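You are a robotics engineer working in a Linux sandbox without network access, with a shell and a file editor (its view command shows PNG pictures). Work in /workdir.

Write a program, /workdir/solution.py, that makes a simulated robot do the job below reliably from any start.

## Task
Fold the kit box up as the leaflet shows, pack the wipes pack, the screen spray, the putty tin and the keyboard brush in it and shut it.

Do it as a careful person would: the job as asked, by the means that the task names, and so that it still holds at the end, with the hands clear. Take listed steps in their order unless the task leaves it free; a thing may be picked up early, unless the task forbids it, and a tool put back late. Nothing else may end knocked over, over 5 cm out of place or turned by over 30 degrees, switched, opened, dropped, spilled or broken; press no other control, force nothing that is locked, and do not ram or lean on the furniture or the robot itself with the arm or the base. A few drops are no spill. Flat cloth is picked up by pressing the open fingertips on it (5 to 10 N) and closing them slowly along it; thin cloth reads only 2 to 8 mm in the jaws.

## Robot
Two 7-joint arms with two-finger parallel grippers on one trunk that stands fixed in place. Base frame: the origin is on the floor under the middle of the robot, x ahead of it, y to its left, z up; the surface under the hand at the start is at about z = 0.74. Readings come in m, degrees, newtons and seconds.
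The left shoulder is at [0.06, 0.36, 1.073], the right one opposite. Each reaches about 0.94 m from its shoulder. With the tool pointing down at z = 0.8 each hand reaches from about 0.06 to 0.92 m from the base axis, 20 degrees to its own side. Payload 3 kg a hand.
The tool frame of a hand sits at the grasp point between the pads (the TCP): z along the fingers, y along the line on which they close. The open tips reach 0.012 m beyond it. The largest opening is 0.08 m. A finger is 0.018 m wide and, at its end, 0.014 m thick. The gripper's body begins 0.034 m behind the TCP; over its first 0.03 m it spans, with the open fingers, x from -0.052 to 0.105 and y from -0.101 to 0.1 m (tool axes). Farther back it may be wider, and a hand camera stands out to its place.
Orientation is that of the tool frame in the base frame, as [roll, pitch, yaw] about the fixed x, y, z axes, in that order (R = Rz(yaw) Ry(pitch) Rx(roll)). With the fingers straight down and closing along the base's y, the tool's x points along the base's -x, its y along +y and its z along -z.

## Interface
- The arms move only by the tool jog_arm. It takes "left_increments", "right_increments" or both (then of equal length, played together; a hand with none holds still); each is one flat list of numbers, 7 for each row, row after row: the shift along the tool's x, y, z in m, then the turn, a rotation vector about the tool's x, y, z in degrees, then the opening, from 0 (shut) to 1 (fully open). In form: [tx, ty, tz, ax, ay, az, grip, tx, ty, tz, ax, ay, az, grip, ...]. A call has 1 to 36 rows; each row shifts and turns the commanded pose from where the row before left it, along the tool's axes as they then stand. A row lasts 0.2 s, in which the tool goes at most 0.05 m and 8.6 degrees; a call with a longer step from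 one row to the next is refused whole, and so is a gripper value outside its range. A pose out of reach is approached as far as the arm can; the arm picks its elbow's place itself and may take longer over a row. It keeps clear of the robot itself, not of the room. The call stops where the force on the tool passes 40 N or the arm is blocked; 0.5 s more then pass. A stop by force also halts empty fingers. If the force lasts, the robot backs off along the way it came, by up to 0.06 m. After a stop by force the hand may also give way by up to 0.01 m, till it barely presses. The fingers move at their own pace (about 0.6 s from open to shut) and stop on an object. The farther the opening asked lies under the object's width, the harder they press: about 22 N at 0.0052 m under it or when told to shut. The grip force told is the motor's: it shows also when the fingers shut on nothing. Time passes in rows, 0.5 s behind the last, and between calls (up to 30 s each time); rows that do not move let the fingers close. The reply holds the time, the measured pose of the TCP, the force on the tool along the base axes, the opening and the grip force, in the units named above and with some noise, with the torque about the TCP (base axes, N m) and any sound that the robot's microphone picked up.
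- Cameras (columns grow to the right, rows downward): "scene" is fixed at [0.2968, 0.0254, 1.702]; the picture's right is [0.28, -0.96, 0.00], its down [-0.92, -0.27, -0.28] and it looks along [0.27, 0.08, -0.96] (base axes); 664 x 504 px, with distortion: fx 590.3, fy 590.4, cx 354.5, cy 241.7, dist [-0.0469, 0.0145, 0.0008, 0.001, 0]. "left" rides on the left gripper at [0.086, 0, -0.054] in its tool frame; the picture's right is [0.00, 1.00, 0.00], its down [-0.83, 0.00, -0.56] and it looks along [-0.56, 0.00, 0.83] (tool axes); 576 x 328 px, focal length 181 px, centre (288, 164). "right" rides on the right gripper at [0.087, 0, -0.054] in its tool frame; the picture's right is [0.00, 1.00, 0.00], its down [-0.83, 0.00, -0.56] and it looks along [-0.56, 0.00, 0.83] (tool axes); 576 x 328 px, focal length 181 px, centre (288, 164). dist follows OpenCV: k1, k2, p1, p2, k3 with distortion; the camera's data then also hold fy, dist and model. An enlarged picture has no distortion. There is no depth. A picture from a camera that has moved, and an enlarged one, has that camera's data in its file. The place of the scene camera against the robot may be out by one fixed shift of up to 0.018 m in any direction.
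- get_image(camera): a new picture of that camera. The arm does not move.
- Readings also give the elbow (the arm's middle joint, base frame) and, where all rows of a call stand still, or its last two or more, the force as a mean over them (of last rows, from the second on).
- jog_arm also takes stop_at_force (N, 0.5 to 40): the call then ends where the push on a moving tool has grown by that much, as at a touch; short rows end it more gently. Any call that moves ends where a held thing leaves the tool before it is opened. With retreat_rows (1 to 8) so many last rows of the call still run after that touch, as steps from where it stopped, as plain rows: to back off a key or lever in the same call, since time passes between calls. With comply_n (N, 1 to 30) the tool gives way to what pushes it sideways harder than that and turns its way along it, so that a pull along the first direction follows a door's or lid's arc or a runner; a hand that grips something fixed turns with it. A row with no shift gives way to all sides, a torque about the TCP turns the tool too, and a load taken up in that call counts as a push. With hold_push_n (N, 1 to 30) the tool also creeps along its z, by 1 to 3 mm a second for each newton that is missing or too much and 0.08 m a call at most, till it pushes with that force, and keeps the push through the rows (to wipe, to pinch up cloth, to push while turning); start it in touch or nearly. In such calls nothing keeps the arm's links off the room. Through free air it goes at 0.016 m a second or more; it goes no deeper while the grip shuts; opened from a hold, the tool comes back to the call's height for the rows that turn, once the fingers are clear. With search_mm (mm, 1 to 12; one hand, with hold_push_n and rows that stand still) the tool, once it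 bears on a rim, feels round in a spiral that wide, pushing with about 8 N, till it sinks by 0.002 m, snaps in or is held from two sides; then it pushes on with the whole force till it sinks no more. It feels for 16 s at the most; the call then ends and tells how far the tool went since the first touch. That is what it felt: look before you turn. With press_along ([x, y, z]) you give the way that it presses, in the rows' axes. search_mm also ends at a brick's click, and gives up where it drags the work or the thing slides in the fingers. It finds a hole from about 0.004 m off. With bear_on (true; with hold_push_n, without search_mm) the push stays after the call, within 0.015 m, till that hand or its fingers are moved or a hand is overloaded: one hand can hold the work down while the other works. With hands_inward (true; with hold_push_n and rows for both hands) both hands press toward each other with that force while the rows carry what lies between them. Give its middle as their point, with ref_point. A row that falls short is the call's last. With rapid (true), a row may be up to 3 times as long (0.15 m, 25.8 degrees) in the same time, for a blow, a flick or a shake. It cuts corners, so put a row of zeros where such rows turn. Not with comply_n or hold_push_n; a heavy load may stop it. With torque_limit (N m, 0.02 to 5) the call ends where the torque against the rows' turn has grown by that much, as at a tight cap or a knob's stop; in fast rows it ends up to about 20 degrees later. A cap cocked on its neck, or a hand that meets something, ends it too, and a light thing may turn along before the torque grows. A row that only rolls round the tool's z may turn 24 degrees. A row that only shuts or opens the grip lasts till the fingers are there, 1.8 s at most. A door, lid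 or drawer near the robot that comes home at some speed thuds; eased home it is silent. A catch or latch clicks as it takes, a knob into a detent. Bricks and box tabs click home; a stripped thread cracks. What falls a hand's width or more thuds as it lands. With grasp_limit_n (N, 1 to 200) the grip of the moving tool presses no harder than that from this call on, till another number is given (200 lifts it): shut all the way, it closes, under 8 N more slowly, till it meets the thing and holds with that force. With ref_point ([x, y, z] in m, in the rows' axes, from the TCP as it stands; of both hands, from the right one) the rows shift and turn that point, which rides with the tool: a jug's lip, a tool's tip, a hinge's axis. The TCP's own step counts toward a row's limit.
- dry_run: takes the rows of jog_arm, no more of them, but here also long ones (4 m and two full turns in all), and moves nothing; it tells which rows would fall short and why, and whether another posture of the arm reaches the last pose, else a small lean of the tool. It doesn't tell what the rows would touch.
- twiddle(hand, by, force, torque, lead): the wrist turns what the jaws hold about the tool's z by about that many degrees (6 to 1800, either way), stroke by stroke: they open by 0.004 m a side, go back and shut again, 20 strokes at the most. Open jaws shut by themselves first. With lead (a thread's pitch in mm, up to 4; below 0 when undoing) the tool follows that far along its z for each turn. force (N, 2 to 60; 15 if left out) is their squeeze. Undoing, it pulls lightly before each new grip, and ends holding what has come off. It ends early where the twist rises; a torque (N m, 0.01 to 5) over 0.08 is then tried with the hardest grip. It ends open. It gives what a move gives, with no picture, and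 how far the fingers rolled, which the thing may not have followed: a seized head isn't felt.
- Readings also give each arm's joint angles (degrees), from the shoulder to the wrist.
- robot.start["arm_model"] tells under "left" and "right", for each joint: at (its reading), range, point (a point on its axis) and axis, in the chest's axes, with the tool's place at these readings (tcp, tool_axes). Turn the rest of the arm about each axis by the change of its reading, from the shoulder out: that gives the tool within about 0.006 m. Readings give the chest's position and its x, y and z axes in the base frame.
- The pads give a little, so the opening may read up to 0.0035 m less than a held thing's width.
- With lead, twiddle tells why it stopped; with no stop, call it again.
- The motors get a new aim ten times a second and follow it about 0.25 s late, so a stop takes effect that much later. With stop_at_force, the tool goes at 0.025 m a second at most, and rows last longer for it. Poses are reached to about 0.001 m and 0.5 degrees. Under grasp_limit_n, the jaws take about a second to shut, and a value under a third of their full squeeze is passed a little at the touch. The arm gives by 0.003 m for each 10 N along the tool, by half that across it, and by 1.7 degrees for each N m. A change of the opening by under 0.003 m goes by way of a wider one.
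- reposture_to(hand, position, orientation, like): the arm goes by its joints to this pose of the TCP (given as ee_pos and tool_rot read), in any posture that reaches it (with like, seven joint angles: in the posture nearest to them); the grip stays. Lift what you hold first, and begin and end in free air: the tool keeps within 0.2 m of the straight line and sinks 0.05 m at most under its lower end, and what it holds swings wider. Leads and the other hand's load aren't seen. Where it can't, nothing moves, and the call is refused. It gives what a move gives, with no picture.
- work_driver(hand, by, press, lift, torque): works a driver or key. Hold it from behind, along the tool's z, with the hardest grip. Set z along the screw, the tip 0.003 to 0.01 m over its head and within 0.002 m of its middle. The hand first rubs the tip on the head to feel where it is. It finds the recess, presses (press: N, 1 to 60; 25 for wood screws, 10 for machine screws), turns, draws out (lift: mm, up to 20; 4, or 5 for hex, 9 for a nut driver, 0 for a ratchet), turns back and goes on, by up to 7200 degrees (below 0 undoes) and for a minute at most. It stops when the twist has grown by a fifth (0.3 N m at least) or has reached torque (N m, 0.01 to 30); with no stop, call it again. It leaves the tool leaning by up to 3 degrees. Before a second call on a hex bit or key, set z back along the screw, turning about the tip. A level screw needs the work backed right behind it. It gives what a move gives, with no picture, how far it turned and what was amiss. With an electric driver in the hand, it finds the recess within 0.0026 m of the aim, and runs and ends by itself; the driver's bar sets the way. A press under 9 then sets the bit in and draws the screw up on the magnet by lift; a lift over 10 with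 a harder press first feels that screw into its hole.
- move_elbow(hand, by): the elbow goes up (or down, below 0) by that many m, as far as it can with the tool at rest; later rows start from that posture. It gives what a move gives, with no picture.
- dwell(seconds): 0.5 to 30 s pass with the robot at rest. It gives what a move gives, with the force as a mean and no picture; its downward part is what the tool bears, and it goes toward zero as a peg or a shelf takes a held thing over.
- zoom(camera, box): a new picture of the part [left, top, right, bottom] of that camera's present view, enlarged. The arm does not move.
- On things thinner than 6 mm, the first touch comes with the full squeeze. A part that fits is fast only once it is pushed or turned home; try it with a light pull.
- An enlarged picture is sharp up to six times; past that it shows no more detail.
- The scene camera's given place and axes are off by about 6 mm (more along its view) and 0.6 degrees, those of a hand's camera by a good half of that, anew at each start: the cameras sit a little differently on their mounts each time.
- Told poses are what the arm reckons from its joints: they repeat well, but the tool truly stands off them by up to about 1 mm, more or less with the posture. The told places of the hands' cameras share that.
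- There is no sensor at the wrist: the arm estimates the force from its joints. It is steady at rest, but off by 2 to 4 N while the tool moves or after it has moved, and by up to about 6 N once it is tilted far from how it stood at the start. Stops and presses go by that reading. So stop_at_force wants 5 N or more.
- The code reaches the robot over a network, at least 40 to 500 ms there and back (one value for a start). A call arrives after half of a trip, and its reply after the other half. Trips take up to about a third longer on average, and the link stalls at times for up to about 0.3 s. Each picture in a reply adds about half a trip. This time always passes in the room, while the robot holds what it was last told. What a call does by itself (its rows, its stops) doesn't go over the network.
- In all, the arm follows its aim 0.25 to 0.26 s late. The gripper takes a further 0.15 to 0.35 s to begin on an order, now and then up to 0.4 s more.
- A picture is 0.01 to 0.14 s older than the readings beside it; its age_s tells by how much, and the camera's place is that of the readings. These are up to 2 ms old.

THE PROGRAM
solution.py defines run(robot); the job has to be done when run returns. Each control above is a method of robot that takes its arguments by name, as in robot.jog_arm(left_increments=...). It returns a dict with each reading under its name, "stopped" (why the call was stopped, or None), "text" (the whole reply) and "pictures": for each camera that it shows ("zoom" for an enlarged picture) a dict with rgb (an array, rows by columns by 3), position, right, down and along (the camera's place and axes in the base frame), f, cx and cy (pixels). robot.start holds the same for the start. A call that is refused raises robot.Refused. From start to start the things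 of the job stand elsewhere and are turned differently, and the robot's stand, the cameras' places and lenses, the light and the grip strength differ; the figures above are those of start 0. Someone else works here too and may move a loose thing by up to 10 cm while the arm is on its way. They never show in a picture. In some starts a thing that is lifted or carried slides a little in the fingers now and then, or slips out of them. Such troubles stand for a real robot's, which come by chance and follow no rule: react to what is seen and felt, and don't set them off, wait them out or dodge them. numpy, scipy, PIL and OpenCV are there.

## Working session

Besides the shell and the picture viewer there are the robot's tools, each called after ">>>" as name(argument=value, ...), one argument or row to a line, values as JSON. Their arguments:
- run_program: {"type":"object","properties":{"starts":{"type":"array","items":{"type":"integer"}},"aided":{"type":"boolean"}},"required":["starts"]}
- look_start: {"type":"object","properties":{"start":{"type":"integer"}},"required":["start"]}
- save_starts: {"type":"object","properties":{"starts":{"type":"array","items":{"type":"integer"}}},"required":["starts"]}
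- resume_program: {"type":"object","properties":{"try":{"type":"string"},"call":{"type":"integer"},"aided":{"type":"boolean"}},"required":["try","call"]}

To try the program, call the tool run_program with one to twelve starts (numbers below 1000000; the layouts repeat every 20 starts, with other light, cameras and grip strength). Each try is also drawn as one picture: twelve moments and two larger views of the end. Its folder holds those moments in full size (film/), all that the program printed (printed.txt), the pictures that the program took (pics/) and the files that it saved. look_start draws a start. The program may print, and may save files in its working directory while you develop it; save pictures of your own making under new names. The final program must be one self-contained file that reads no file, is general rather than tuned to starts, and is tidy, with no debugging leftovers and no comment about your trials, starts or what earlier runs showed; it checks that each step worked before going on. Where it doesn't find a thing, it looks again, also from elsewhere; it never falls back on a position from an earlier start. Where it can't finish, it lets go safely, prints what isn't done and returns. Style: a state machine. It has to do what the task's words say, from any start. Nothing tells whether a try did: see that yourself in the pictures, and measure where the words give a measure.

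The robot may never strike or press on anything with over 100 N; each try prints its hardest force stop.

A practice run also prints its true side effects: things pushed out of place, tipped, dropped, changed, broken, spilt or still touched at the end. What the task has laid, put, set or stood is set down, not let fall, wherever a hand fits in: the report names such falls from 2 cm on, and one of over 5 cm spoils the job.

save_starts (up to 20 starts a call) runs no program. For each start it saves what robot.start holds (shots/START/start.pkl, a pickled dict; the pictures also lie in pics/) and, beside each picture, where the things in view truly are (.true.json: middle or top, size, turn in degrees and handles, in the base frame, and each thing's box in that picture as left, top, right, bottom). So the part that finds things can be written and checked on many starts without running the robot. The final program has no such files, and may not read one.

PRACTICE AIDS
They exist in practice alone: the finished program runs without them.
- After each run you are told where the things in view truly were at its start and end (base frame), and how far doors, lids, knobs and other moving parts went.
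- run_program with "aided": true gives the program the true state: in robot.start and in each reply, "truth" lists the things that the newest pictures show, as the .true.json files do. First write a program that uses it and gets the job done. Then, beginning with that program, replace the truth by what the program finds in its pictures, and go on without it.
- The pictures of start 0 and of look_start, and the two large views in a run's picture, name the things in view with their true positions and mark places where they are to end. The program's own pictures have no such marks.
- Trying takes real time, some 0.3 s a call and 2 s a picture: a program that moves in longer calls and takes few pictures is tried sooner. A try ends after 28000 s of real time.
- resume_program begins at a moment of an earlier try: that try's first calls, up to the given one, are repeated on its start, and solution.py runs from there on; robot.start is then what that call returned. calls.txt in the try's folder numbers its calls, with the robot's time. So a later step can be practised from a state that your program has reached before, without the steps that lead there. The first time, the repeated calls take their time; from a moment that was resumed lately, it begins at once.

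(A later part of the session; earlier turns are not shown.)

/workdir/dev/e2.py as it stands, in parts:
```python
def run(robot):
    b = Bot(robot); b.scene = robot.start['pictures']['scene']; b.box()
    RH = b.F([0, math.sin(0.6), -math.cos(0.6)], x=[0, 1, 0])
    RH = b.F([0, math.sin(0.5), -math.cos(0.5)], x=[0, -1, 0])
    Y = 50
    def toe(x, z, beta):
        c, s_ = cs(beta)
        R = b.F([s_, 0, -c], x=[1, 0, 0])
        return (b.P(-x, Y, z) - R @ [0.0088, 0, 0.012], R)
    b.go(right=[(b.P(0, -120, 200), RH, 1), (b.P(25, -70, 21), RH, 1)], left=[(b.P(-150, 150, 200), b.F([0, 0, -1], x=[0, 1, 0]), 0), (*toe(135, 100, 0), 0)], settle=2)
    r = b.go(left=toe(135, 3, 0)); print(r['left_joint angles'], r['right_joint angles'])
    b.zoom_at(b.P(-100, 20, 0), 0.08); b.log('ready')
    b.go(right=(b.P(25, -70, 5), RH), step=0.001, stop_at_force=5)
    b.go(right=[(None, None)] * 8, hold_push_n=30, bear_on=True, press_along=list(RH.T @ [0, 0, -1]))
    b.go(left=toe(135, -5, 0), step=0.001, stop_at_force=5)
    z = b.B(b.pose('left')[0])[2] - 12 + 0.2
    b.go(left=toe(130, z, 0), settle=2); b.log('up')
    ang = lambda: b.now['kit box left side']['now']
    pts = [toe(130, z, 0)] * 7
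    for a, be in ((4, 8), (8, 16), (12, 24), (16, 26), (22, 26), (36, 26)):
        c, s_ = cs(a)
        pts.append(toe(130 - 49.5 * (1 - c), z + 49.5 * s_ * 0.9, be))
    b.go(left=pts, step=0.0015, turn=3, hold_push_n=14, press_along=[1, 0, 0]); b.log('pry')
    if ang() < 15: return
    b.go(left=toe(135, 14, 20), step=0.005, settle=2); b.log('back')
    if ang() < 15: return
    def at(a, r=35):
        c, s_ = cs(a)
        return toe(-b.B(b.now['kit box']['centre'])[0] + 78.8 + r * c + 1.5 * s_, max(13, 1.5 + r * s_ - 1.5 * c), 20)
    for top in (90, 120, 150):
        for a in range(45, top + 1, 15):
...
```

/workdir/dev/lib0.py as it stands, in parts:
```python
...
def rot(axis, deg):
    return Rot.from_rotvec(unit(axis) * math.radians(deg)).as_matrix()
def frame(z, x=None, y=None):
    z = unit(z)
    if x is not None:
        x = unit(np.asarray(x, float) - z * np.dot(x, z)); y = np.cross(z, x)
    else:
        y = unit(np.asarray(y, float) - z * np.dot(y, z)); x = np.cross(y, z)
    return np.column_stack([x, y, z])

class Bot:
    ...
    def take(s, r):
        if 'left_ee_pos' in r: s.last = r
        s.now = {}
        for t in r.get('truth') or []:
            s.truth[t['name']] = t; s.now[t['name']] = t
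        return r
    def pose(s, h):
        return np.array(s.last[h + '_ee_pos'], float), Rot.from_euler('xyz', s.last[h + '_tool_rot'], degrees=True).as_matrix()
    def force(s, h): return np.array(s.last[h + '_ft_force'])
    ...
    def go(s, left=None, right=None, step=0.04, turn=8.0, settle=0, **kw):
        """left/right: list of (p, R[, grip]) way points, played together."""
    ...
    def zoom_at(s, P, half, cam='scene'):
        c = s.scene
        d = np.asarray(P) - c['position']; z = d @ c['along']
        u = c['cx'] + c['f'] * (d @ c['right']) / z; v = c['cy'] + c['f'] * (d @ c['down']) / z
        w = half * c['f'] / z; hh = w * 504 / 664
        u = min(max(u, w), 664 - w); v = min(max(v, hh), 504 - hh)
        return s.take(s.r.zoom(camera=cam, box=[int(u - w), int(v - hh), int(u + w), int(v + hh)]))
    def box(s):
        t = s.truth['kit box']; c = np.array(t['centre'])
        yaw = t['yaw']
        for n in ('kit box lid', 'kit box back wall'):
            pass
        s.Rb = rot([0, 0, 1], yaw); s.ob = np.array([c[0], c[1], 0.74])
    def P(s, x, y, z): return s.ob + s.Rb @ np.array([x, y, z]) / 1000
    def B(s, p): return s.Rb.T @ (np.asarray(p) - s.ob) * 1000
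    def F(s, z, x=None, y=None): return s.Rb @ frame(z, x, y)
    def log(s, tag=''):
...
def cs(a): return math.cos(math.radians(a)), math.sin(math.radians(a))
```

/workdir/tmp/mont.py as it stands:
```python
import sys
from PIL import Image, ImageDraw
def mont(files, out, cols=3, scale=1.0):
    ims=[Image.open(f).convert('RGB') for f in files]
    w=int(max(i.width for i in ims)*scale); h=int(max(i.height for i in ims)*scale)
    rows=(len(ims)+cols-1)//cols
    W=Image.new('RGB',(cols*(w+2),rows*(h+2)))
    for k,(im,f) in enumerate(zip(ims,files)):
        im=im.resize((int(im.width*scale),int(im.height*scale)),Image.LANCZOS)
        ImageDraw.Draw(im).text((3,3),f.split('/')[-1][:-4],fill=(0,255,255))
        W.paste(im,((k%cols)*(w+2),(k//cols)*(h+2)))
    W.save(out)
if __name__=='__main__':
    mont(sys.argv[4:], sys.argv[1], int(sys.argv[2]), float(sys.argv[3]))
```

>>> run_program(
  starts=[1],
  aided=true,
)

```text
start 1: the program ran to its end; ended at 18 s after 8 calls; force stops 1, the hardest at 40 N; side effects: kit box is still touched; picture: runs/012_start1/film.png
truly, at the start (base frame, m): kit box middle [0.563, 0.041, 0.741], turned -6.0 degrees; wipes pack middle [0.794, 0.116, 0.75], turned 81.0 degrees; kit box inside top [0.563, 0.043, 0.743], turned -6.0 degrees; screen spray middle [0.781, 0.29, 0.75], turned 24.0 degrees; putty tin middle [0.743, -0.104, 0.75], turned -140.0 degrees; keyboard brush middle [0.803, -0.006, 0.749], turned -148.0 degrees; kit box inner wall middle [0.546, -0.122, 0.741], turned to 0.0 degrees (shut 90.0, open 0.0); kit box wall top middle [0.549, -0.095, 0.741], turned to -0.0 degrees (shut 90.0, open 0.0); kit box front wall middle [0.552, -0.067, 0.741], turned to -0.0 degrees (shut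 90.0, open 0.0); kit box left front ear middle [0.449, -0.057, 0.741], turned to -0.0 degrees (shut 90.0, open 0.0); kit box lid middle [0.586, 0.252, 0.741], turned to 0.0 degrees (shut 90.0, open 0.0); kit box lid flap middle [0.596, 0.351, 0.741], turned to 0.0 degrees (shut 90.0, open 0.0); kit box right front ear middle [0.655, -0.079, 0.741], turned to -0.0 degrees (shut 90.0, open 0.0); kit box right lid wing middle [0.679, 0.246, 0.741], turned to 0.0 degrees (shut 90.0, open 0.0); kit box left lid wing middle [0.493, 0.265, 0.741], turned to 0.0 degrees (shut 90.0, open 0.0); kit box back wall middle [0.575, 0.149, 0.741], turned to -0.0 degrees (shut 90.0, open 0.0)
truly, at the end (base frame, m): kit box middle [0.566, 0.041, 0.741], turned -7.0 degrees; wipes pack middle [0.794, 0.116, 0.75], turned 81.0 degrees; kit box inside top [0.566, 0.043, 0.743], turned -7.0 degrees; screen spray middle [0.781, 0.29, 0.75], turned 24.0 degrees; putty tin middle [0.743, -0.104, 0.75], turned -140.0 degrees; keyboard brush middle [0.803, -0.006, 0.749], turned -148.0 degrees; kit box front wall middle [0.554, -0.067, 0.742], turned to 0.1 degrees (shut 90.0, open 0.0); kit box left side middle [0.463, 0.053, 0.742], turned to 0.0 degrees (shut 90.0, open 0.0); kit box left back ear middle [0.476, 0.16, 0.742], turned to 0.1 degrees (shut 90.0, open 0.0); kit box wall top middle [0.551, -0.095, 0.742], turned to -0.0 degrees (shut 90.0, open 0.0); kit box right front ear middle [0.656, -0.08, 0.742], turned to 0.1 degrees (shut 90.0, open 0.0); kit box inner wall middle [0.547, -0.122, 0.742], turned to -0.0 degrees (shut 90.0, open 0.0); kit box right side middle [0.669, 0.029, 0.742], turned to 0.1 degrees (shut 90.0, open 0.0); kit box left front ear middle [0.451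, -0.056, 0.742], turned to 0.0 degrees (shut 90.0, open 0.0); kit box back wall middle [0.578, 0.149, 0.741], turned to 0.0 degrees (shut 90.0, open 0.0); kit box left lid wing middle [0.498, 0.266, 0.741], turned to -0.0 degrees (shut 90.0, open 0.0)
truly, parts that move: kit box inner wall turns from 90 (shut) to 0 (open) degrees: 0 at the start, 0 to 0 on the way, -0 at the end; kit box wall top turns from 90 (shut) to 0 (open) degrees: -0 at the start, -0 to -0 on the way, -0 at the end; kit box front wall turns from 90 (shut) to 0 (open) degrees: -0 at the start, -0 to 0.1 on the way, 0.1 at the end; kit box left front ear turns from 90 (shut) to 0 (open) degrees: -0 at the start, -0 to -0 on the way, 0 at the end; kit box lid turns from 90 (shut) to 0 (open) degrees: 0 at the start, 0 to 0 on the way, 0 at the end; kit box lid flap turns from 90 (shut) to 0 (open) degrees: 0 at the start, 0 to 0 on the way, 0 at the end; kit box right front ear turns from 90 (shut) to 0 (open) degrees: -0 at the start, -0 to 0.1 on the way, 0.1 at the end; kit box right lid wing turns from 90 (shut) to 0 (open) degrees: 0 at the start, 0 to 0 on the way, 0 at the end
[28.9, 24.8, 4.1, 144.8, -9.2, 10.5, -144.3] [14.2, 40.9, 18.5, 115.4, 52.6, 15.0, -107.3]
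ready t=8 | L [-143.4   49.7   16. ] F[-0.7 -0.2  2. ] w0 | R [ 25.2 -69.9  21. ] F[-0.2  0.8 -0.4] w80 |  box[0. 0. 1.] yaw-6 tilt0
up t=16 | L [-138.3   49.9   12.5] F[ 0.9  0.4 -0.2] w0 | R [ 25.9 -70.3  17.4] F[-8.8 -3.2 29.4] w80 |  box[1.  0.1 1. ] yaw-6 tilt0
   ! ['stopped in row 3 (right hand): the force on the tool passed its limit at 40 N (the readings are from after the stop); the commanded pose is now the measured one']
pry t=18 | L [-133.3   50.7   12.5] F[0.2 1.3 0.1] w0 | R [ 27.3 -70.5  17.9] F[0.7 0.3 1.6] w80 |  box[3.  0.3 1. ] yaw-7 tilt0
```

```bash
cd /workdir; sed -i 's/hold_push_n=30/hold_push_n=23/; s/hold_push_n=14/hold_push_n=13/' dev/e2.py; cat dev/lib0.py dev/e2.py > solution.py
```

```text
(no output)
```

>>> run_program(
  starts=[1],
  aided=true,
)

```text
start 1: the program ran to its end; ended at 18 s after 8 calls; force stops 1, the hardest at 40 N; side effects: kit box is still touched; picture: runs/013_start1/film.png
truly, at the start (base frame, m): kit box middle [0.563, 0.041, 0.741], turned -6.0 degrees; wipes pack middle [0.794, 0.116, 0.75], turned 81.0 degrees; kit box inside top [0.563, 0.043, 0.743], turned -6.0 degrees; screen spray middle [0.781, 0.29, 0.75], turned 24.0 degrees; putty tin middle [0.743, -0.104, 0.75], turned -140.0 degrees; keyboard brush middle [0.803, -0.006, 0.749], turned -148.0 degrees; kit box inner wall middle [0.546, -0.122, 0.741], turned to 0.0 degrees (shut 90.0, open 0.0); kit box wall top middle [0.549, -0.095, 0.741], turned to -0.0 degrees (shut 90.0, open 0.0); kit box front wall middle [0.552, -0.067, 0.741], turned to -0.0 degrees (shut 90.0, open 0.0); kit box left front ear middle [0.449, -0.057, 0.741], turned to -0.0 degrees (shut 90.0, open 0.0); kit box lid middle [0.586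, 0.252, 0.741], turned to 0.0 degrees (shut 90.0, open 0.0); kit box lid flap middle [0.596, 0.351, 0.741], turned to 0.0 degrees (shut 90.0, open 0.0); kit box right front ear middle [0.655, -0.079, 0.741], turned to -0.0 degrees (shut 90.0, open 0.0); kit box right lid wing middle [0.679, 0.246, 0.741], turned to 0.0 degrees (shut 90.0, open 0.0); kit box left lid wing middle [0.493, 0.265, 0.741], turned to 0.0 degrees (shut 90.0, open 0.0); kit box back wall middle [0.575, 0.149, 0.741], turned to -0.0 degrees (shut 90.0, open 0.0)
truly, at the end (base frame, m): kit box middle [0.567, 0.041, 0.741], turned -7.0 degrees; wipes pack middle [0.794, 0.116, 0.75], turned 81.0 degrees; kit box inside top [0.568, 0.043, 0.743], turned -7.0 degrees; screen spray middle [0.781, 0.29, 0.75], turned 24.0 degrees; putty tin middle [0.743, -0.104, 0.75], turned -140.0 degrees; keyboard brush middle [0.803, -0.006, 0.749], turned -148.0 degrees; kit box front wall middle [0.555, -0.067, 0.742], turned to 0.1 degrees (shut 90.0, open 0.0); kit box left side middle [0.464, 0.053, 0.742], turned to 0.1 degrees (shut 90.0, open 0.0); kit box left back ear middle [0.477, 0.161, 0.742], turned to 0.0 degrees (shut 90.0, open 0.0); kit box wall top middle [0.551, -0.095, 0.742], turned to -0.0 degrees (shut 90.0, open 0.0); kit box right front ear middle [0.657, -0.081, 0.742], turned to 0.0 degrees (shut 90.0, open 0.0); kit box inner wall middle [0.548, -0.122, 0.742], turned to -0.0 degrees (shut 90.0, open 0.0); kit box right side middle [0.67, 0.029, 0.742], turned to 0.1 degrees (shut 90.0, open 0.0); kit box left front ear middle [0.452, -0.056, 0.742], turned to 0.0 degrees (shut 90.0, open 0.0); kit box back wall middle [0.58, 0.149, 0.741], turned to 0.0 degrees (shut 90.0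, open 0.0); kit box left lid wing middle [0.5, 0.266, 0.742], turned to 0.0 degrees (shut 90.0, open 0.0)
truly, parts that move: kit box inner wall turns from 90 (shut) to 0 (open) degrees: 0 at the start, 0 to 0 on the way, -0 at the end; kit box wall top turns from 90 (shut) to 0 (open) degrees: -0 at the start, -0 to -0 on the way, -0 at the end; kit box front wall turns from 90 (shut) to 0 (open) degrees: -0 at the start, -0 to 0.1 on the way, 0.1 at the end; kit box left front ear turns from 90 (shut) to 0 (open) degrees: -0 at the start, -0 to -0 on the way, 0 at the end; kit box lid turns from 90 (shut) to 0 (open) degrees: 0 at the start, 0 to 0 on the way, 0 at the end; kit box lid flap turns from 90 (shut) to 0 (open) degrees: 0 at the start, 0 to 0 on the way, 0 at the end; kit box right front ear turns from 90 (shut) to 0 (open) degrees: -0 at the start, -0 to -0 on the way, 0 at the end; kit box right lid wing turns from 90 (shut) to 0 (open) degrees: 0 at the start, 0 to 0 on the way, 0 at the end
[28.9, 24.8, 4.1, 144.8, -9.2, 10.5, -144.3] [14.2, 40.9, 18.5, 115.4, 52.6, 15.0, -107.3]
ready t=8 | L [-143.4   49.7   16. ] F[-0.7 -0.2  2. ] w0 | R [ 25.2 -69.9  21. ] F[-0.2  0.8 -0.4] w80 |  box[0. 0. 1.] yaw-6 tilt0
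up t=16 | L [-138.1   50.6   12.1] F[0.3 1.  0.5] w0 | R [ 25.9 -70.3  17.5] F[-6.8 -2.2 22.7] w80 |  box[1.  0.1 1. ] yaw-6 tilt0
   ! ['stopped in row 3 (right hand): the force on the tool passed its limit at 40 N (the readings are from after the stop); the commanded pose is now the measured one']
pry t=18 | L [-133.1   50.7   12.5] F[ 0.6  0.9 -0.2] w0 | R [ 28.5 -70.5  17.7] F[-0.3 -0.6  2.5] w80 |  box[4.  0.4 1. ] yaw-7 tilt0
```

```bash
cd /workdir; sed -i 's/b.P(25, -70,/b.P(15, -68,/g; s/hold_push_n=23/hold_push_n=27/' dev/e2.py; cat dev/lib0.py dev/e2.py > solution.py
```

```text
(no output)
```

>>> run_program(
  starts=[1],
  aided=true,
)

```text
start 1: the program ran to its end; ended at 18 s after 8 calls; force stops 1, the hardest at 40 N; side effects: kit box is still touched; picture: runs/014_start1/film.png
truly, at the start (base frame, m): kit box middle [0.563, 0.041, 0.741], turned -6.0 degrees; wipes pack middle [0.794, 0.116, 0.75], turned 81.0 degrees; kit box inside top [0.563, 0.043, 0.743], turned -6.0 degrees; screen spray middle [0.781, 0.29, 0.75], turned 24.0 degrees; putty tin middle [0.743, -0.104, 0.75], turned -140.0 degrees; keyboard brush middle [0.803, -0.006, 0.749], turned -148.0 degrees; kit box inner wall middle [0.546, -0.122, 0.741], turned to 0.0 degrees (shut 90.0, open 0.0); kit box wall top middle [0.549, -0.095, 0.741], turned to -0.0 degrees (shut 90.0, open 0.0); kit box front wall middle [0.552, -0.067, 0.741], turned to -0.0 degrees (shut 90.0, open 0.0); kit box left front ear middle [0.449, -0.057, 0.741], turned to -0.0 degrees (shut 90.0, open 0.0); kit box lid middle [0.586, 0.252, 0.741], turned to 0.0 degrees (shut 90.0, open 0.0); kit box lid flap middle [0.596, 0.351, 0.741], turned to 0.0 degrees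 (shut 90.0, open 0.0); kit box right front ear middle [0.655, -0.079, 0.741], turned to -0.0 degrees (shut 90.0, open 0.0); kit box right lid wing middle [0.679, 0.246, 0.741], turned to 0.0 degrees (shut 90.0, open 0.0); kit box left lid wing middle [0.493, 0.265, 0.741], turned to 0.0 degrees (shut 90.0, open 0.0); kit box back wall middle [0.575, 0.149, 0.741], turned to -0.0 degrees (shut 90.0, open 0.0)
truly, at the end (base frame, m): kit box middle [0.567, 0.041, 0.741], turned -7.0 degrees; wipes pack middle [0.794, 0.116, 0.75], turned 81.0 degrees; kit box inside top [0.567, 0.042, 0.743], turned -7.0 degrees; screen spray middle [0.781, 0.29, 0.75], turned 24.0 degrees; putty tin middle [0.743, -0.104, 0.75], turned -140.0 degrees; keyboard brush middle [0.803, -0.006, 0.749], turned -148.0 degrees; kit box front wall middle [0.554, -0.067, 0.742], turned to 0.0 degrees (shut 90.0, open 0.0); kit box left side middle [0.464, 0.053, 0.742], turned to 0.1 degrees (shut 90.0, open 0.0); kit box left back ear middle [0.476, 0.16, 0.742], turned to 0.0 degrees (shut 90.0, open 0.0); kit box wall top middle [0.551, -0.095, 0.742], turned to -0.0 degrees (shut 90.0, open 0.0); kit box inner wall middle [0.547, -0.122, 0.742], turned to -0.0 degrees (shut 90.0, open 0.0); kit box right front ear middle [0.656, -0.081, 0.742], turned to 0.0 degrees (shut 90.0, open 0.0); kit box right side middle [0.669, 0.029, 0.742], turned to 0.0 degrees (shut 90.0, open 0.0); kit box left front ear middle [0.451, -0.056, 0.742], turned to 0.0 degrees (shut 90.0, open 0.0); kit box back wall middle [0.579, 0.149, 0.741], turned to 0.0 degrees (shut 90.0, open 0.0); kit box left lid wing middle [0.499, 0.266, 0.742], turned to -0.0 degrees (shut 90.0, open 0.0)
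truly, parts that move: kit box inner wall turns from 90 (shut) to 0 (open) degrees: 0 at the start, 0 to 0 on the way, -0 at the end; kit box wall top turns from 90 (shut) to 0 (open) degrees: -0 at the start, -0 to -0 on the way, -0 at the end; kit box front wall turns from 90 (shut) to 0 (open) degrees: -0 at the start, -0 to -0 on the way, 0 at the end; kit box left front ear turns from 90 (shut) to 0 (open) degrees: -0 at the start, -0 to -0 on the way, 0 at the end; kit box lid turns from 90 (shut) to 0 (open) degrees: 0 at the start, 0 to 0 on the way, 0 at the end; kit box lid flap turns from 90 (shut) to 0 (open) degrees: 0 at the start, 0 to 0 on the way, 0 at the end; kit box right front ear turns from 90 (shut) to 0 (open) degrees: -0 at the start, -0 to -0 on the way, 0 at the end; kit box right lid wing turns from 90 (shut) to 0 (open) degrees: 0 at the start, 0 to 0 on the way, 0 at the end
[28.4, 24.8, 4.5, 144.8, -9.6, 10.8, -144.3] [14.2, 40.3, 19.5, 116.8, 54.0, 13.9, -108.1]
ready t=8 | L [-143.6   50.2   16.3] F[-0.6 -0.3  2. ] w0 | R [ 14.6 -67.5  21.1] F[-0.2  0.6 -0.5] w80 |  box[0. 0. 1.] yaw-6 tilt0
up t=16 | L [-138.1   50.2   12.7] F[-0.1  0.8  0.1] w0 | R [ 15.2 -67.7  17.4] F[-7.8 -2.5 28. ] w80 |  box[1.  0.1 1. ] yaw-6 tilt0
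   ! ['stopped in row 3 (right hand): the force on the tool passed its limit at 40 N (the readings are from after the stop); the commanded pose is now the measured one']
pry t=18 | L [-133.8   50.    12.4] F[ 0.4 -0.3  1.1] w0 | R [ 17.1 -68.4  18.1] F[ 0.5  0.2 -0.6] w80 |  box[4.  0.4 2. ] yaw-7 tilt0
```

```bash
cd /workdir; ls runs/014_start1/film; python3 tmp/mont.py tmp/a.png 2 1 $(ls runs/014_start1/film/*.png | tail -1) $(ls runs/011_start1/film/*.png | tail -3 | head -1)
```

```text
00_0s.png
01_0s.png
02_6s.png
03_6s.png
04_6s.png
05_13s.png
06_13s.png
07_18s.png
08_18s.png
09_18s.png
10_18s.png
11_18s.png
```

View /workdir/tmp/a.png

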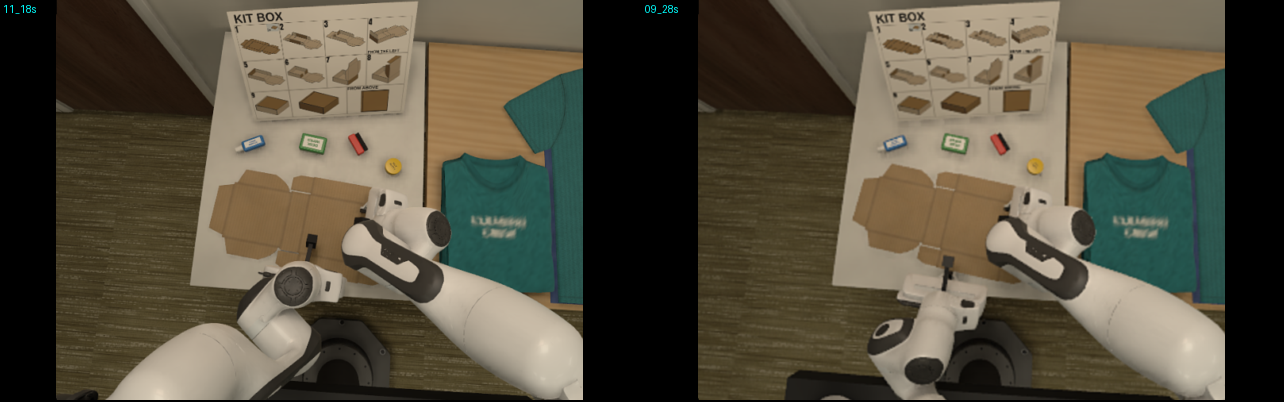

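```bash
cd /workdir; cat runs/011_start1/calls.txt | head -9; cat > dev/e4.py <<'EOF'
def run(robot):
    b = Bot(robot); b.Rb = rot([0, 0, 1], -6); b.ob = np.array([0.563, 0.041, 0.74])
    Y = 50
    def toe(x, z, beta):
        c, s_ = cs(beta)
        R = b.F([s_, 0, -c], x=[1, 0, 0])
        return (b.P(-x, Y, z) - R @ [0.0088, 0, 0.012], R)
    b.log('start'); z = 0.3
    ang = lambda: b.now['kit box left side']['now']
    pts = [toe(130, z, 0)] * 10
    for a, be in ((4, 8), (8, 16), (12, 24), (16, 26), (22, 26), (27, 26)):
        c, s_ = cs(a)
        pts.append(toe(130 - 49.5 * (1 - c), z + 49.5 * s_ * 0.9, be))
    b.go(left=pts, step=0.001, turn=3, hold_push_n=16, press_along=[1, 0, 0], bear_on=True); b.log('pry')
    p = b.B(b.pose('left')[0])
    b.go(left=(b.P(*(p + [18, 0, 3])), None), step=0.006, settle=2); b.log('in')
    b.go(left=toe(135, 14, 20), step=0.005, settle=2); b.log('back')
    if ang() < 15: return
    def at(a, r=35):
        c, s_ = cs(a)
        return toe(-b.B(b.now['kit box']['centre'])[0] + 78.8 + r * c + 1.5 * s_, max(13, 1.5 + r * s_ - 1.5 * c), 20)
    for top in (90, 120, 150):
        for a in range(45, top + 1, 15):
            b.go(left=at(a), step=0.004, settle=2)
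            if a > top - 16: b.log(f'arc {a}')
        b.go(left=[at(a) for a in range(top, 44, -15)] + [toe(135, 13, 20)], step=0.005, settle=2); b.log('back')
        b.take(robot.dwell(seconds=20)); b.log('dwell')
EOF
cat dev/lib0.py dev/e4.py > solution.py
```

```text
1 6.1 s jog_arm
2 7.7 s jog_arm
3 8.1 s zoom
4 10.3 s jog_arm
5 12.8 s jog_arm
6 15.0 s jog_arm
7 16.5 s jog_arm
8 22.6 s jog_arm
9 23.9 s jog_arm
```

>>> resume_program(
  try="011_start1",
  call=7,
  aided=true,
)

```text
start 1: the program ran to its end; ended at 29 s after 3 calls; force stops 0; side effects: kit box is still touched; picture: runs/015_start1/film.png
truly, at the start (base frame, m): kit box middle [0.563, 0.041, 0.741], turned -6.0 degrees; wipes pack middle [0.794, 0.116, 0.75], turned 81.0 degrees; kit box inside top [0.563, 0.043, 0.743], turned -6.0 degrees; screen spray middle [0.781, 0.29, 0.75], turned 24.0 degrees; putty tin middle [0.743, -0.104, 0.75], turned -140.0 degrees; keyboard brush middle [0.803, -0.006, 0.749], turned -148.0 degrees; kit box inner wall middle [0.546, -0.122, 0.741], turned to 0.0 degrees (shut 90.0, open 0.0); kit box wall top middle [0.549, -0.095, 0.741], turned to -0.0 degrees (shut 90.0, open 0.0); kit box front wall middle [0.552, -0.067, 0.741], turned to -0.0 degrees (shut 90.0, open 0.0); kit box left front ear middle [0.449, -0.057, 0.741], turned to -0.0 degrees (shut 90.0, open 0.0); kit box lid middle [0.586, 0.252, 0.741], turned to 0.0 degrees (shut 90.0, open 0.0); kit box lid flap middle [0.596, 0.351, 0.741], turned to 0.0 degrees (shut 90.0, open 0.0); kit box right front ear middle [0.655, -0.079, 0.741], turned to -0.0 degrees (shut 90.0, open 0.0); kit box right lid wing middle [0.679, 0.246, 0.741], turned to 0.0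 degrees (shut 90.0, open 0.0); kit box left lid wing middle [0.493, 0.265, 0.741], turned to 0.0 degrees (shut 90.0, open 0.0); kit box back wall middle [0.575, 0.149, 0.741], turned to -0.0 degrees (shut 90.0, open 0.0)
truly, at the end (base frame, m): kit box middle [0.576, 0.038, 0.741], turned -10.0 degrees; wipes pack middle [0.794, 0.116, 0.75], turned 81.0 degrees; kit box inside top [0.576, 0.04, 0.743], turned -10.0 degrees; screen spray middle [0.781, 0.29, 0.75], turned 24.0 degrees; putty tin middle [0.743, -0.104, 0.75], turned -140.0 degrees; keyboard brush middle [0.803, -0.006, 0.749], turned -148.0 degrees; kit box front wall middle [0.557, -0.069, 0.742], turned to 0.1 degrees (shut 90.0, open 0.0); kit box left side middle [0.474, 0.056, 0.744], turned to 4.8 degrees (shut 90.0, open 0.0); kit box wall top middle [0.552, -0.097, 0.742], turned to -0.0 degrees (shut 90.0, open 0.0); kit box left back ear middle [0.493, 0.162, 0.744], turned to 0.0 degrees (shut 90.0, open 0.0); kit box inner wall middle [0.547, -0.124, 0.742], turned to -0.0 degrees (shut 90.0, open 0.0); kit box right front ear middle [0.659, -0.088, 0.742], turned to 0.1 degrees (shut 90.0, open 0.0); kit box right side middle [0.678, 0.02, 0.742], turned to 0.1 degrees (shut 90.0, open 0.0); kit box left front ear middle [0.455, -0.053, 0.744], turned to 0.0 degrees (shut 90.0, open 0.0); kit box back wall middle [0.594, 0.145, 0.741], turned to 0.0 degrees (shut 90.0, open 0.0); kit box left lid wing middle [0.521, 0.266, 0.742], turned to 0.0 degrees (shut 90.0, open 0.0)
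truly, parts that move: kit box inner wall turns from 90 (shut) to 0 (open) degrees: 0 at the start, 0 to 0 on the way, -0 at the end; kit box wall top turns from 90 (shut) to 0 (open) degrees: -0 at the start, -0 to -0 on the way, -0 at the end; kit box front wall turns from 90 (shut) to 0 (open) degrees: -0 at the start, -0 to 0.1 on the way, 0.1 at the end; kit box left front ear turns from 90 (shut) to 0 (open) degrees: -0 at the start, -0 to -0 on the way, 0 at the end; kit box lid turns from 90 (shut) to 0 (open) degrees: 0 at the start, 0 to 0 on the way, 0 at the end; kit box lid flap turns from 90 (shut) to 0 (open) degrees: 0 at the start, 0 to 0 on the way, 0 at the end; kit box right front ear turns from 90 (shut) to 0 (open) degrees: -0 at the start, -0 to 0.1 on the way, 0.1 at the end; kit box right lid wing turns from 90 (shut) to 0 (open) degrees: 0 at the start, 0 to 0 on the way, 0 at the end
start t=16 | L [-139.1   50.4   12.3] F[ 1.2 -0.1  0.1] w0 | R [ 15.9 -70.2  17.4] F[-7.1 -2.6 30.4] w80 |  box[1.  0.1 1. ] yaw-6 tilt0
pry t=24 | L [-121.8   51.4   28.2] F[-14.    3.1  -2.3] w0 | R [ 22.5 -71.6  17.2] F[ 7.  -0.1 28.7] w79 | ls=22 box[12.2 -1.7  1. ] yaw-9 tilt0
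in t=26 | L [-97.7  49.7  33. ] F[-1.3 -1.7 -0.7] w0 | R [ 22.6 -71.8  17.2] F[ 7.8 -0.4 29.4] w79 | ls=5 box[13.2 -1.6  1. ] yaw-10 tilt0
back t=29 | L [-141.5   47.6   23.5] F[ 0.6 -1.  -1.2] w0 | R [ 22.4 -71.7  17.2] F[ 8.  -0.6 29.5] w79 | ls=5 box[13.2 -1.6  1. ] yaw-10 tilt0
```

```bash
cd /workdir; cat > dev/e5.py <<'EOF'
def run(robot):
    b = Bot(robot); b.scene = robot.start['pictures']['scene']; b.box()
    b.zoom_at(b.P(0, 0, 0), 0.14)
    c, s_ = cs(33)
    RH = b.F([0, -s_, -c], x=[0, 1, 0])
    for sg in (-1, 1):
        name = 'kit box left side' if sg < 0 else 'kit box right side'
        ang = lambda: b.now[name]['now']
        Y = -25; W = 40; E = W / 2 + 10
        def toe(x, z, beta=0, psi=0, lift=0):
            """x: distance of the leading toe from the middle, z: height of the lower toe"""
            R = rot([0, 0, 1], psi) @ rot([1, 0, 0], math.degrees(math.asin(lift / 2 / E))) @ rot([0, 1, 0], sg * beta) @ frame([0, 0, -1], x=[-1, 0, 0])
            T = np.array([R @ [8.6 * sg, e, 12] for e in (-E, E)])
            return (b.P(sg * (x - (sg * T[:, 0]).min()), Y, z - T[:, 2].min()), b.Rb @ R, W / 80)
        b.go(left=[(b.P(0, 120, 150), RH, 1), (b.P(-sg * 10, 35, 21), RH, 1)], right=[(b.P(sg * 100, -60, 150), None, W / 80), toe(140, 100)], settle=2)
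        psi = 5 * sg
        b.go(left=(b.P(-sg * 10, 35, 5), RH), step=0.001, stop_at_force=5)
        b.go(left=[(None, None)] * 8, hold_push_n=20, bear_on=True, press_along=list(RH.T @ [0, 0, -1]))
        r = b.go(right=toe(133, 3, 0, psi)); print(r['left_joint angles'], r['right_joint angles'])
        b.take(robot.zoom(camera='right', box=[100, 0, 476, 214])); b.log('ready')
        if name not in b.now: b.zoom_at(b.P(sg * 100, 0, 0), 0.08)
        b.go(right=toe(133, -5, 0, psi), step=0.001, stop_at_force=5)
        z0 = b.B(b.pose('right')[0])[2] - 12 + 0.1
        b.go(right=toe(131, z0, 0, psi), settle=2); f0 = b.Rb.T @ b.force('right'); b.log('up')
        dx = 7.0; dz = 0.0
        def step(tag, th, z, beta, psi, lift, F):
            nonlocal dx, dz
            x = 78.8 + 49.5 * cs(th)[0]
            if beta: x -= max(0, 49.5 * cs(th)[1] - z) * math.tan(math.radians(beta))
            want = toe(x, z0 + z, beta, psi, lift)
            b.go(right=toe(x - dx, z0 + z + dz, beta, psi, lift), step=0.002, turn=3, settle=2); b.log(tag)
            dz += 0.8 * (want[0][2] - b.pose('right')[0][2]) * 1000
            if F: dx += 0.5 * (F - sg * (b.Rb.T @ b.force('right') - f0)[0])
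        step('press', 0, 0, 0, psi, 0, 9)
        step('press', 0, 0, 0, psi, 0, 9)
        step('lift', 7, 0, 0, psi, 6.5, 9)
        step('swap', 7, 0, 0, -psi, 6.5, 9)
        step('level', 7, 0, 0, -psi, 0, 9)
        step('square', 7, 0, 0, 0, 0, 9)
        step('a10', 10, 3, 10, 0, 0, 9)
        step('a15', 15, 6, 20, 0, 0, 9)
        step('a22', 22, 9, 22, 0, 0, 8)
        step('a35', 35, 14, 22, 0, 0, 0)
        step('a45', 45, 18, 22, 0, 0, 0)
        b.go(right=toe(145, 15, 15), step=0.005, settle=2); b.log('back')
        b.go(right=toe(145, 100, 0), left=(b.P(-sg * 10, 35, 30), RH), settle=2); b.log('off')
EOF
cat dev/lib0.py dev/e5.py > solution.py
```

```text
(no output)
```

>>> run_program(
  starts=[1],
  aided=true,
)

```text
start 1: the program ran to its end; ended at 87 s after 41 calls; force stops 1, the hardest at 40 N; side effects: none; picture: runs/016_start1/film.png
truly, at the start (base frame, m): kit box middle [0.563, 0.041, 0.741], turned -6.0 degrees; wipes pack middle [0.794, 0.116, 0.75], turned 81.0 degrees; kit box inside top [0.563, 0.043, 0.743], turned -6.0 degrees; screen spray middle [0.781, 0.29, 0.75], turned 24.0 degrees; putty tin middle [0.743, -0.104, 0.75], turned -140.0 degrees; keyboard brush middle [0.803, -0.006, 0.749], turned -148.0 degrees; kit box inner wall middle [0.546, -0.122, 0.741], turned to 0.0 degrees (shut 90.0, open 0.0); kit box wall top middle [0.549, -0.095, 0.741], turned to -0.0 degrees (shut 90.0, open 0.0); kit box front wall middle [0.552, -0.067, 0.741], turned to -0.0 degrees (shut 90.0, open 0.0); kit box left front ear middle [0.449, -0.057, 0.741], turned to -0.0 degrees (shut 90.0, open 0.0); kit box lid middle [0.586, 0.252, 0.741], turned to 0.0 degrees (shut 90.0, open 0.0); kit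 box lid flap middle [0.596, 0.351, 0.741], turned to 0.0 degrees (shut 90.0, open 0.0); kit box right front ear middle [0.655, -0.079, 0.741], turned to -0.0 degrees (shut 90.0, open 0.0); kit box right lid wing middle [0.679, 0.246, 0.741], turned to 0.0 degrees (shut 90.0, open 0.0); kit box left lid wing middle [0.493, 0.265, 0.741], turned to 0.0 degrees (shut 90.0, open 0.0); kit box back wall middle [0.575, 0.149, 0.741], turned to -0.0 degrees (shut 90.0, open 0.0)
truly, at the end (base frame, m): kit box middle [0.569, 0.041, 0.741], turned -4.0 degrees; wipes pack middle [0.794, 0.116, 0.75], turned 81.0 degrees; kit box inside top [0.569, 0.043, 0.743], turned -4.0 degrees; screen spray middle [0.781, 0.29, 0.75], turned 24.0 degrees; putty tin middle [0.743, -0.104, 0.75], turned -140.0 degrees; keyboard brush middle [0.803, -0.006, 0.749], turned -148.0 degrees; kit box back wall middle [0.576, 0.15, 0.742], turned to 0.0 degrees (shut 90.0, open 0.0); kit box left side middle [0.466, 0.049, 0.746], turned to 9.4 degrees (shut 90.0, open 0.0); kit box left back ear middle [0.474, 0.157, 0.746], turned to 0.1 degrees (shut 90.0, open 0.0); kit box right side middle [0.672, 0.034, 0.742], turned to 0.1 degrees (shut 90.0, open 0.0); kit box right back ear middle [0.68, 0.142, 0.742], turned to 0.3 degrees (shut 90.0, open 0.0); kit box right front ear middle [0.664, -0.076, 0.742], turned to 0.3 degrees (shut 90.0, open 0.0); kit box front wall middle [0.561, -0.067, 0.742], turned to 0.1 degrees (shut 90.0, open 0.0); kit box left front ear middle [0.458, -0.061, 0.745], turned to -0.0 degrees (shut 90.0, open 0.0); kit box wall top middle [0.559, -0.095, 0.742], turned to 0.0 degrees (shut 90.0, open 0.0); kit box lid middle [0.584, 0.253, 0.742], turned to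 -0.0 degrees (shut 90.0, open 0.0)
truly, parts that move: kit box inner wall turns from 90 (shut) to 0 (open) degrees: 0 at the start, 0 to 0 on the way, 0 at the end; kit box wall top turns from 90 (shut) to 0 (open) degrees: -0 at the start, -0 to -0 on the way, 0 at the end; kit box front wall turns from 90 (shut) to 0 (open) degrees: -0 at the start, -0 to 0.1 on the way, 0.1 at the end; kit box left front ear turns from 90 (shut) to 0 (open) degrees: -0 at the start, -0 to -0 on the way, -0 at the end; kit box lid turns from 90 (shut) to 0 (open) degrees: 0 at the start, -0.2 to 0 on the way, -0 at the end; kit box lid flap turns from 90 (shut) to 0 (open) degrees: 0 at the start, 0 to 0 on the way, 0 at the end; kit box right front ear turns from 90 (shut) to 0 (open) degrees: -0 at the start, -0 to 0.3 on the way, 0.3 at the end; kit box right lid wing turns from 90 (shut) to 0 (open) degrees: 0 at the start, 0 to 0 on the way, 0 at the end
-24.8   23.9] F[0.6 0.3 0.2] w40 | ls=9 box[9.7 3.  1. ] yaw-4 tilt0
off t=42 | L [ 9.9 34.4 20. ] F[1.2 0.5 0. ] w80 | R [-153.9  -25.2  112. ] F[-0.4 -0.3  1.3] w40 | ls=9 box[6.8 2.7 1. ] yaw-4 tilt0
   ! ['stopped in row 13 (left hand): the force on the tool passed its limit at 40 N (the readings are from after the stop); the commanded pose is now the measured one']
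[5.8, 38.3, 20.6, 120.5, 54.9, 23.3, -125.9] [11.3, 62.7, 25.2, 73.2, -29.5, 50.3, 44.2]
ready t=51 | L [-8.6 38.  17.5] F[-2.5  0.  19.6] w80 | R [143.6 -25.   15.5] F[-0.8 -0.5  0.3] w40 | ls=9 box[6.9 1.7 1. ] yaw-4 tilt0
up t=55 | L [-8.5 38.  17.5] F[-2.5 -0.3 20.5] w80 | R [142.6 -25.3  15.2] F[ 1.6 -1.2  2.2] w40 | ls=9 box[6.9 1.7 1. ] yaw-4 tilt0
press t=57 | L [-8.5 38.  17.5] F[-2.3 -0.5 20.6] w80 | R [133.2 -25.   15.1] F[ 1.  -0.8  1. ] w40 | ls=9 box[6.9 1.7 1. ] yaw-4 tilt0
press t=59 | L [-8.5 38.  17.5] F[-2.1 -0.8 20.6] w80 | R [128.9 -24.6  15.2] F[ 0.7 -0.7  0.5] w40 | ls=9 box[6.9 1.7 1. ] yaw-4 tilt0
lift t=61 | L [-8.5 38.  17.5] F[-2.2 -0.8 20.8] w80 | R [123.3 -24.5  18.6] F[ 1.3 -1.   0.3] w40 | ls=9 box[6.9 1.7 1. ] yaw-4 tilt0
swap t=63 | L [-8.4 37.9 17.5] F[-2.3 -0.8 20.8] w80 | R [118.3 -25.3  18.4] F[ 0.3 -0.4  2.6] w40 | ls=9 box[6.9 1.7 1. ] yaw-4 tilt0
level t=65 | L [-8.4 37.9 17.5] F[-2.3 -0.7 20.3] w80 | R [113.1 -25.4  15.4] F[-0.4 -0.4  0.2] w40 | ls=9 box[6.9 1.7 1. ] yaw-4 tilt0
square t=67 | L [-8.5 37.9 17.5] F[-3.  -0.2 20.1] w80 | R [107.8 -25.6  15.3] F[5.6 1.9 0.6] w40 | ls=9 box[6.9 1.7 1. ] yaw-4 tilt0
a10 t=70 | L [-8.5 37.8 17.5] F[-1.7 -0.8 19.3] w80 | R [102.8 -25.2  16.7] F[-0.8 -0.1  0.4] w40 | ls=9 box[6.9 1.7 1. ] yaw-4 tilt0
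a15 t=72 | L [-8.4 37.8 17.5] F[-1.8 -0.8 18.8] w80 | R [ 97.5 -24.9  17.2] F[-1.2  0.9  1.7] w40 | ls=9 box[6.9 1.7 1. ] yaw-4 tilt0
a22 t=75 | L [-8.9 37.7 17.6] F[-4.4 -1.2 19. ] w79 | R [ 91.  -26.2  18.5] F[ 7.9  1.1 -2.4] w40 | ls=9 box[6.9 1.7 1. ] yaw-4 tilt0
a35 t=77 | L [-11.1  36.5  18.9] F[-10.9  -2.5  19.5] w79 | R [ 85.7 -28.1  24. ] F[16.9  2.6 -8.1] w40 | ls=9 box[4.9 1.5 1. ] yaw-4 tilt0
a45 t=79 | L [-13.1  35.6  19.8] F[-17.6  -2.5  21. ] w79 | R [ 81.  -29.9  27.9] F[ 22.8   2.9 -12.3] w40 | ls=9 box[3.  0.3 1. ] yaw-4 tilt0
back t=84 | L [-9.2 37.  17.6] F[-5.3 -2.1 20.8] w80 | R [156.9 -25.3  23.8] F[-0.4 -1.   0.6] w40 | ls=9 box[6.  0.6 1. ] yaw-4 tilt0
off t=87 | L [-10.2  34.6  22.8] F[ 0.6 -1.8 -0.7] w80 | R [154.4 -25.5 111.6] F[-1.1  0.1  0.4] w40 | ls=9 box[6.  0.6 1. ] yaw-4 tilt0
```

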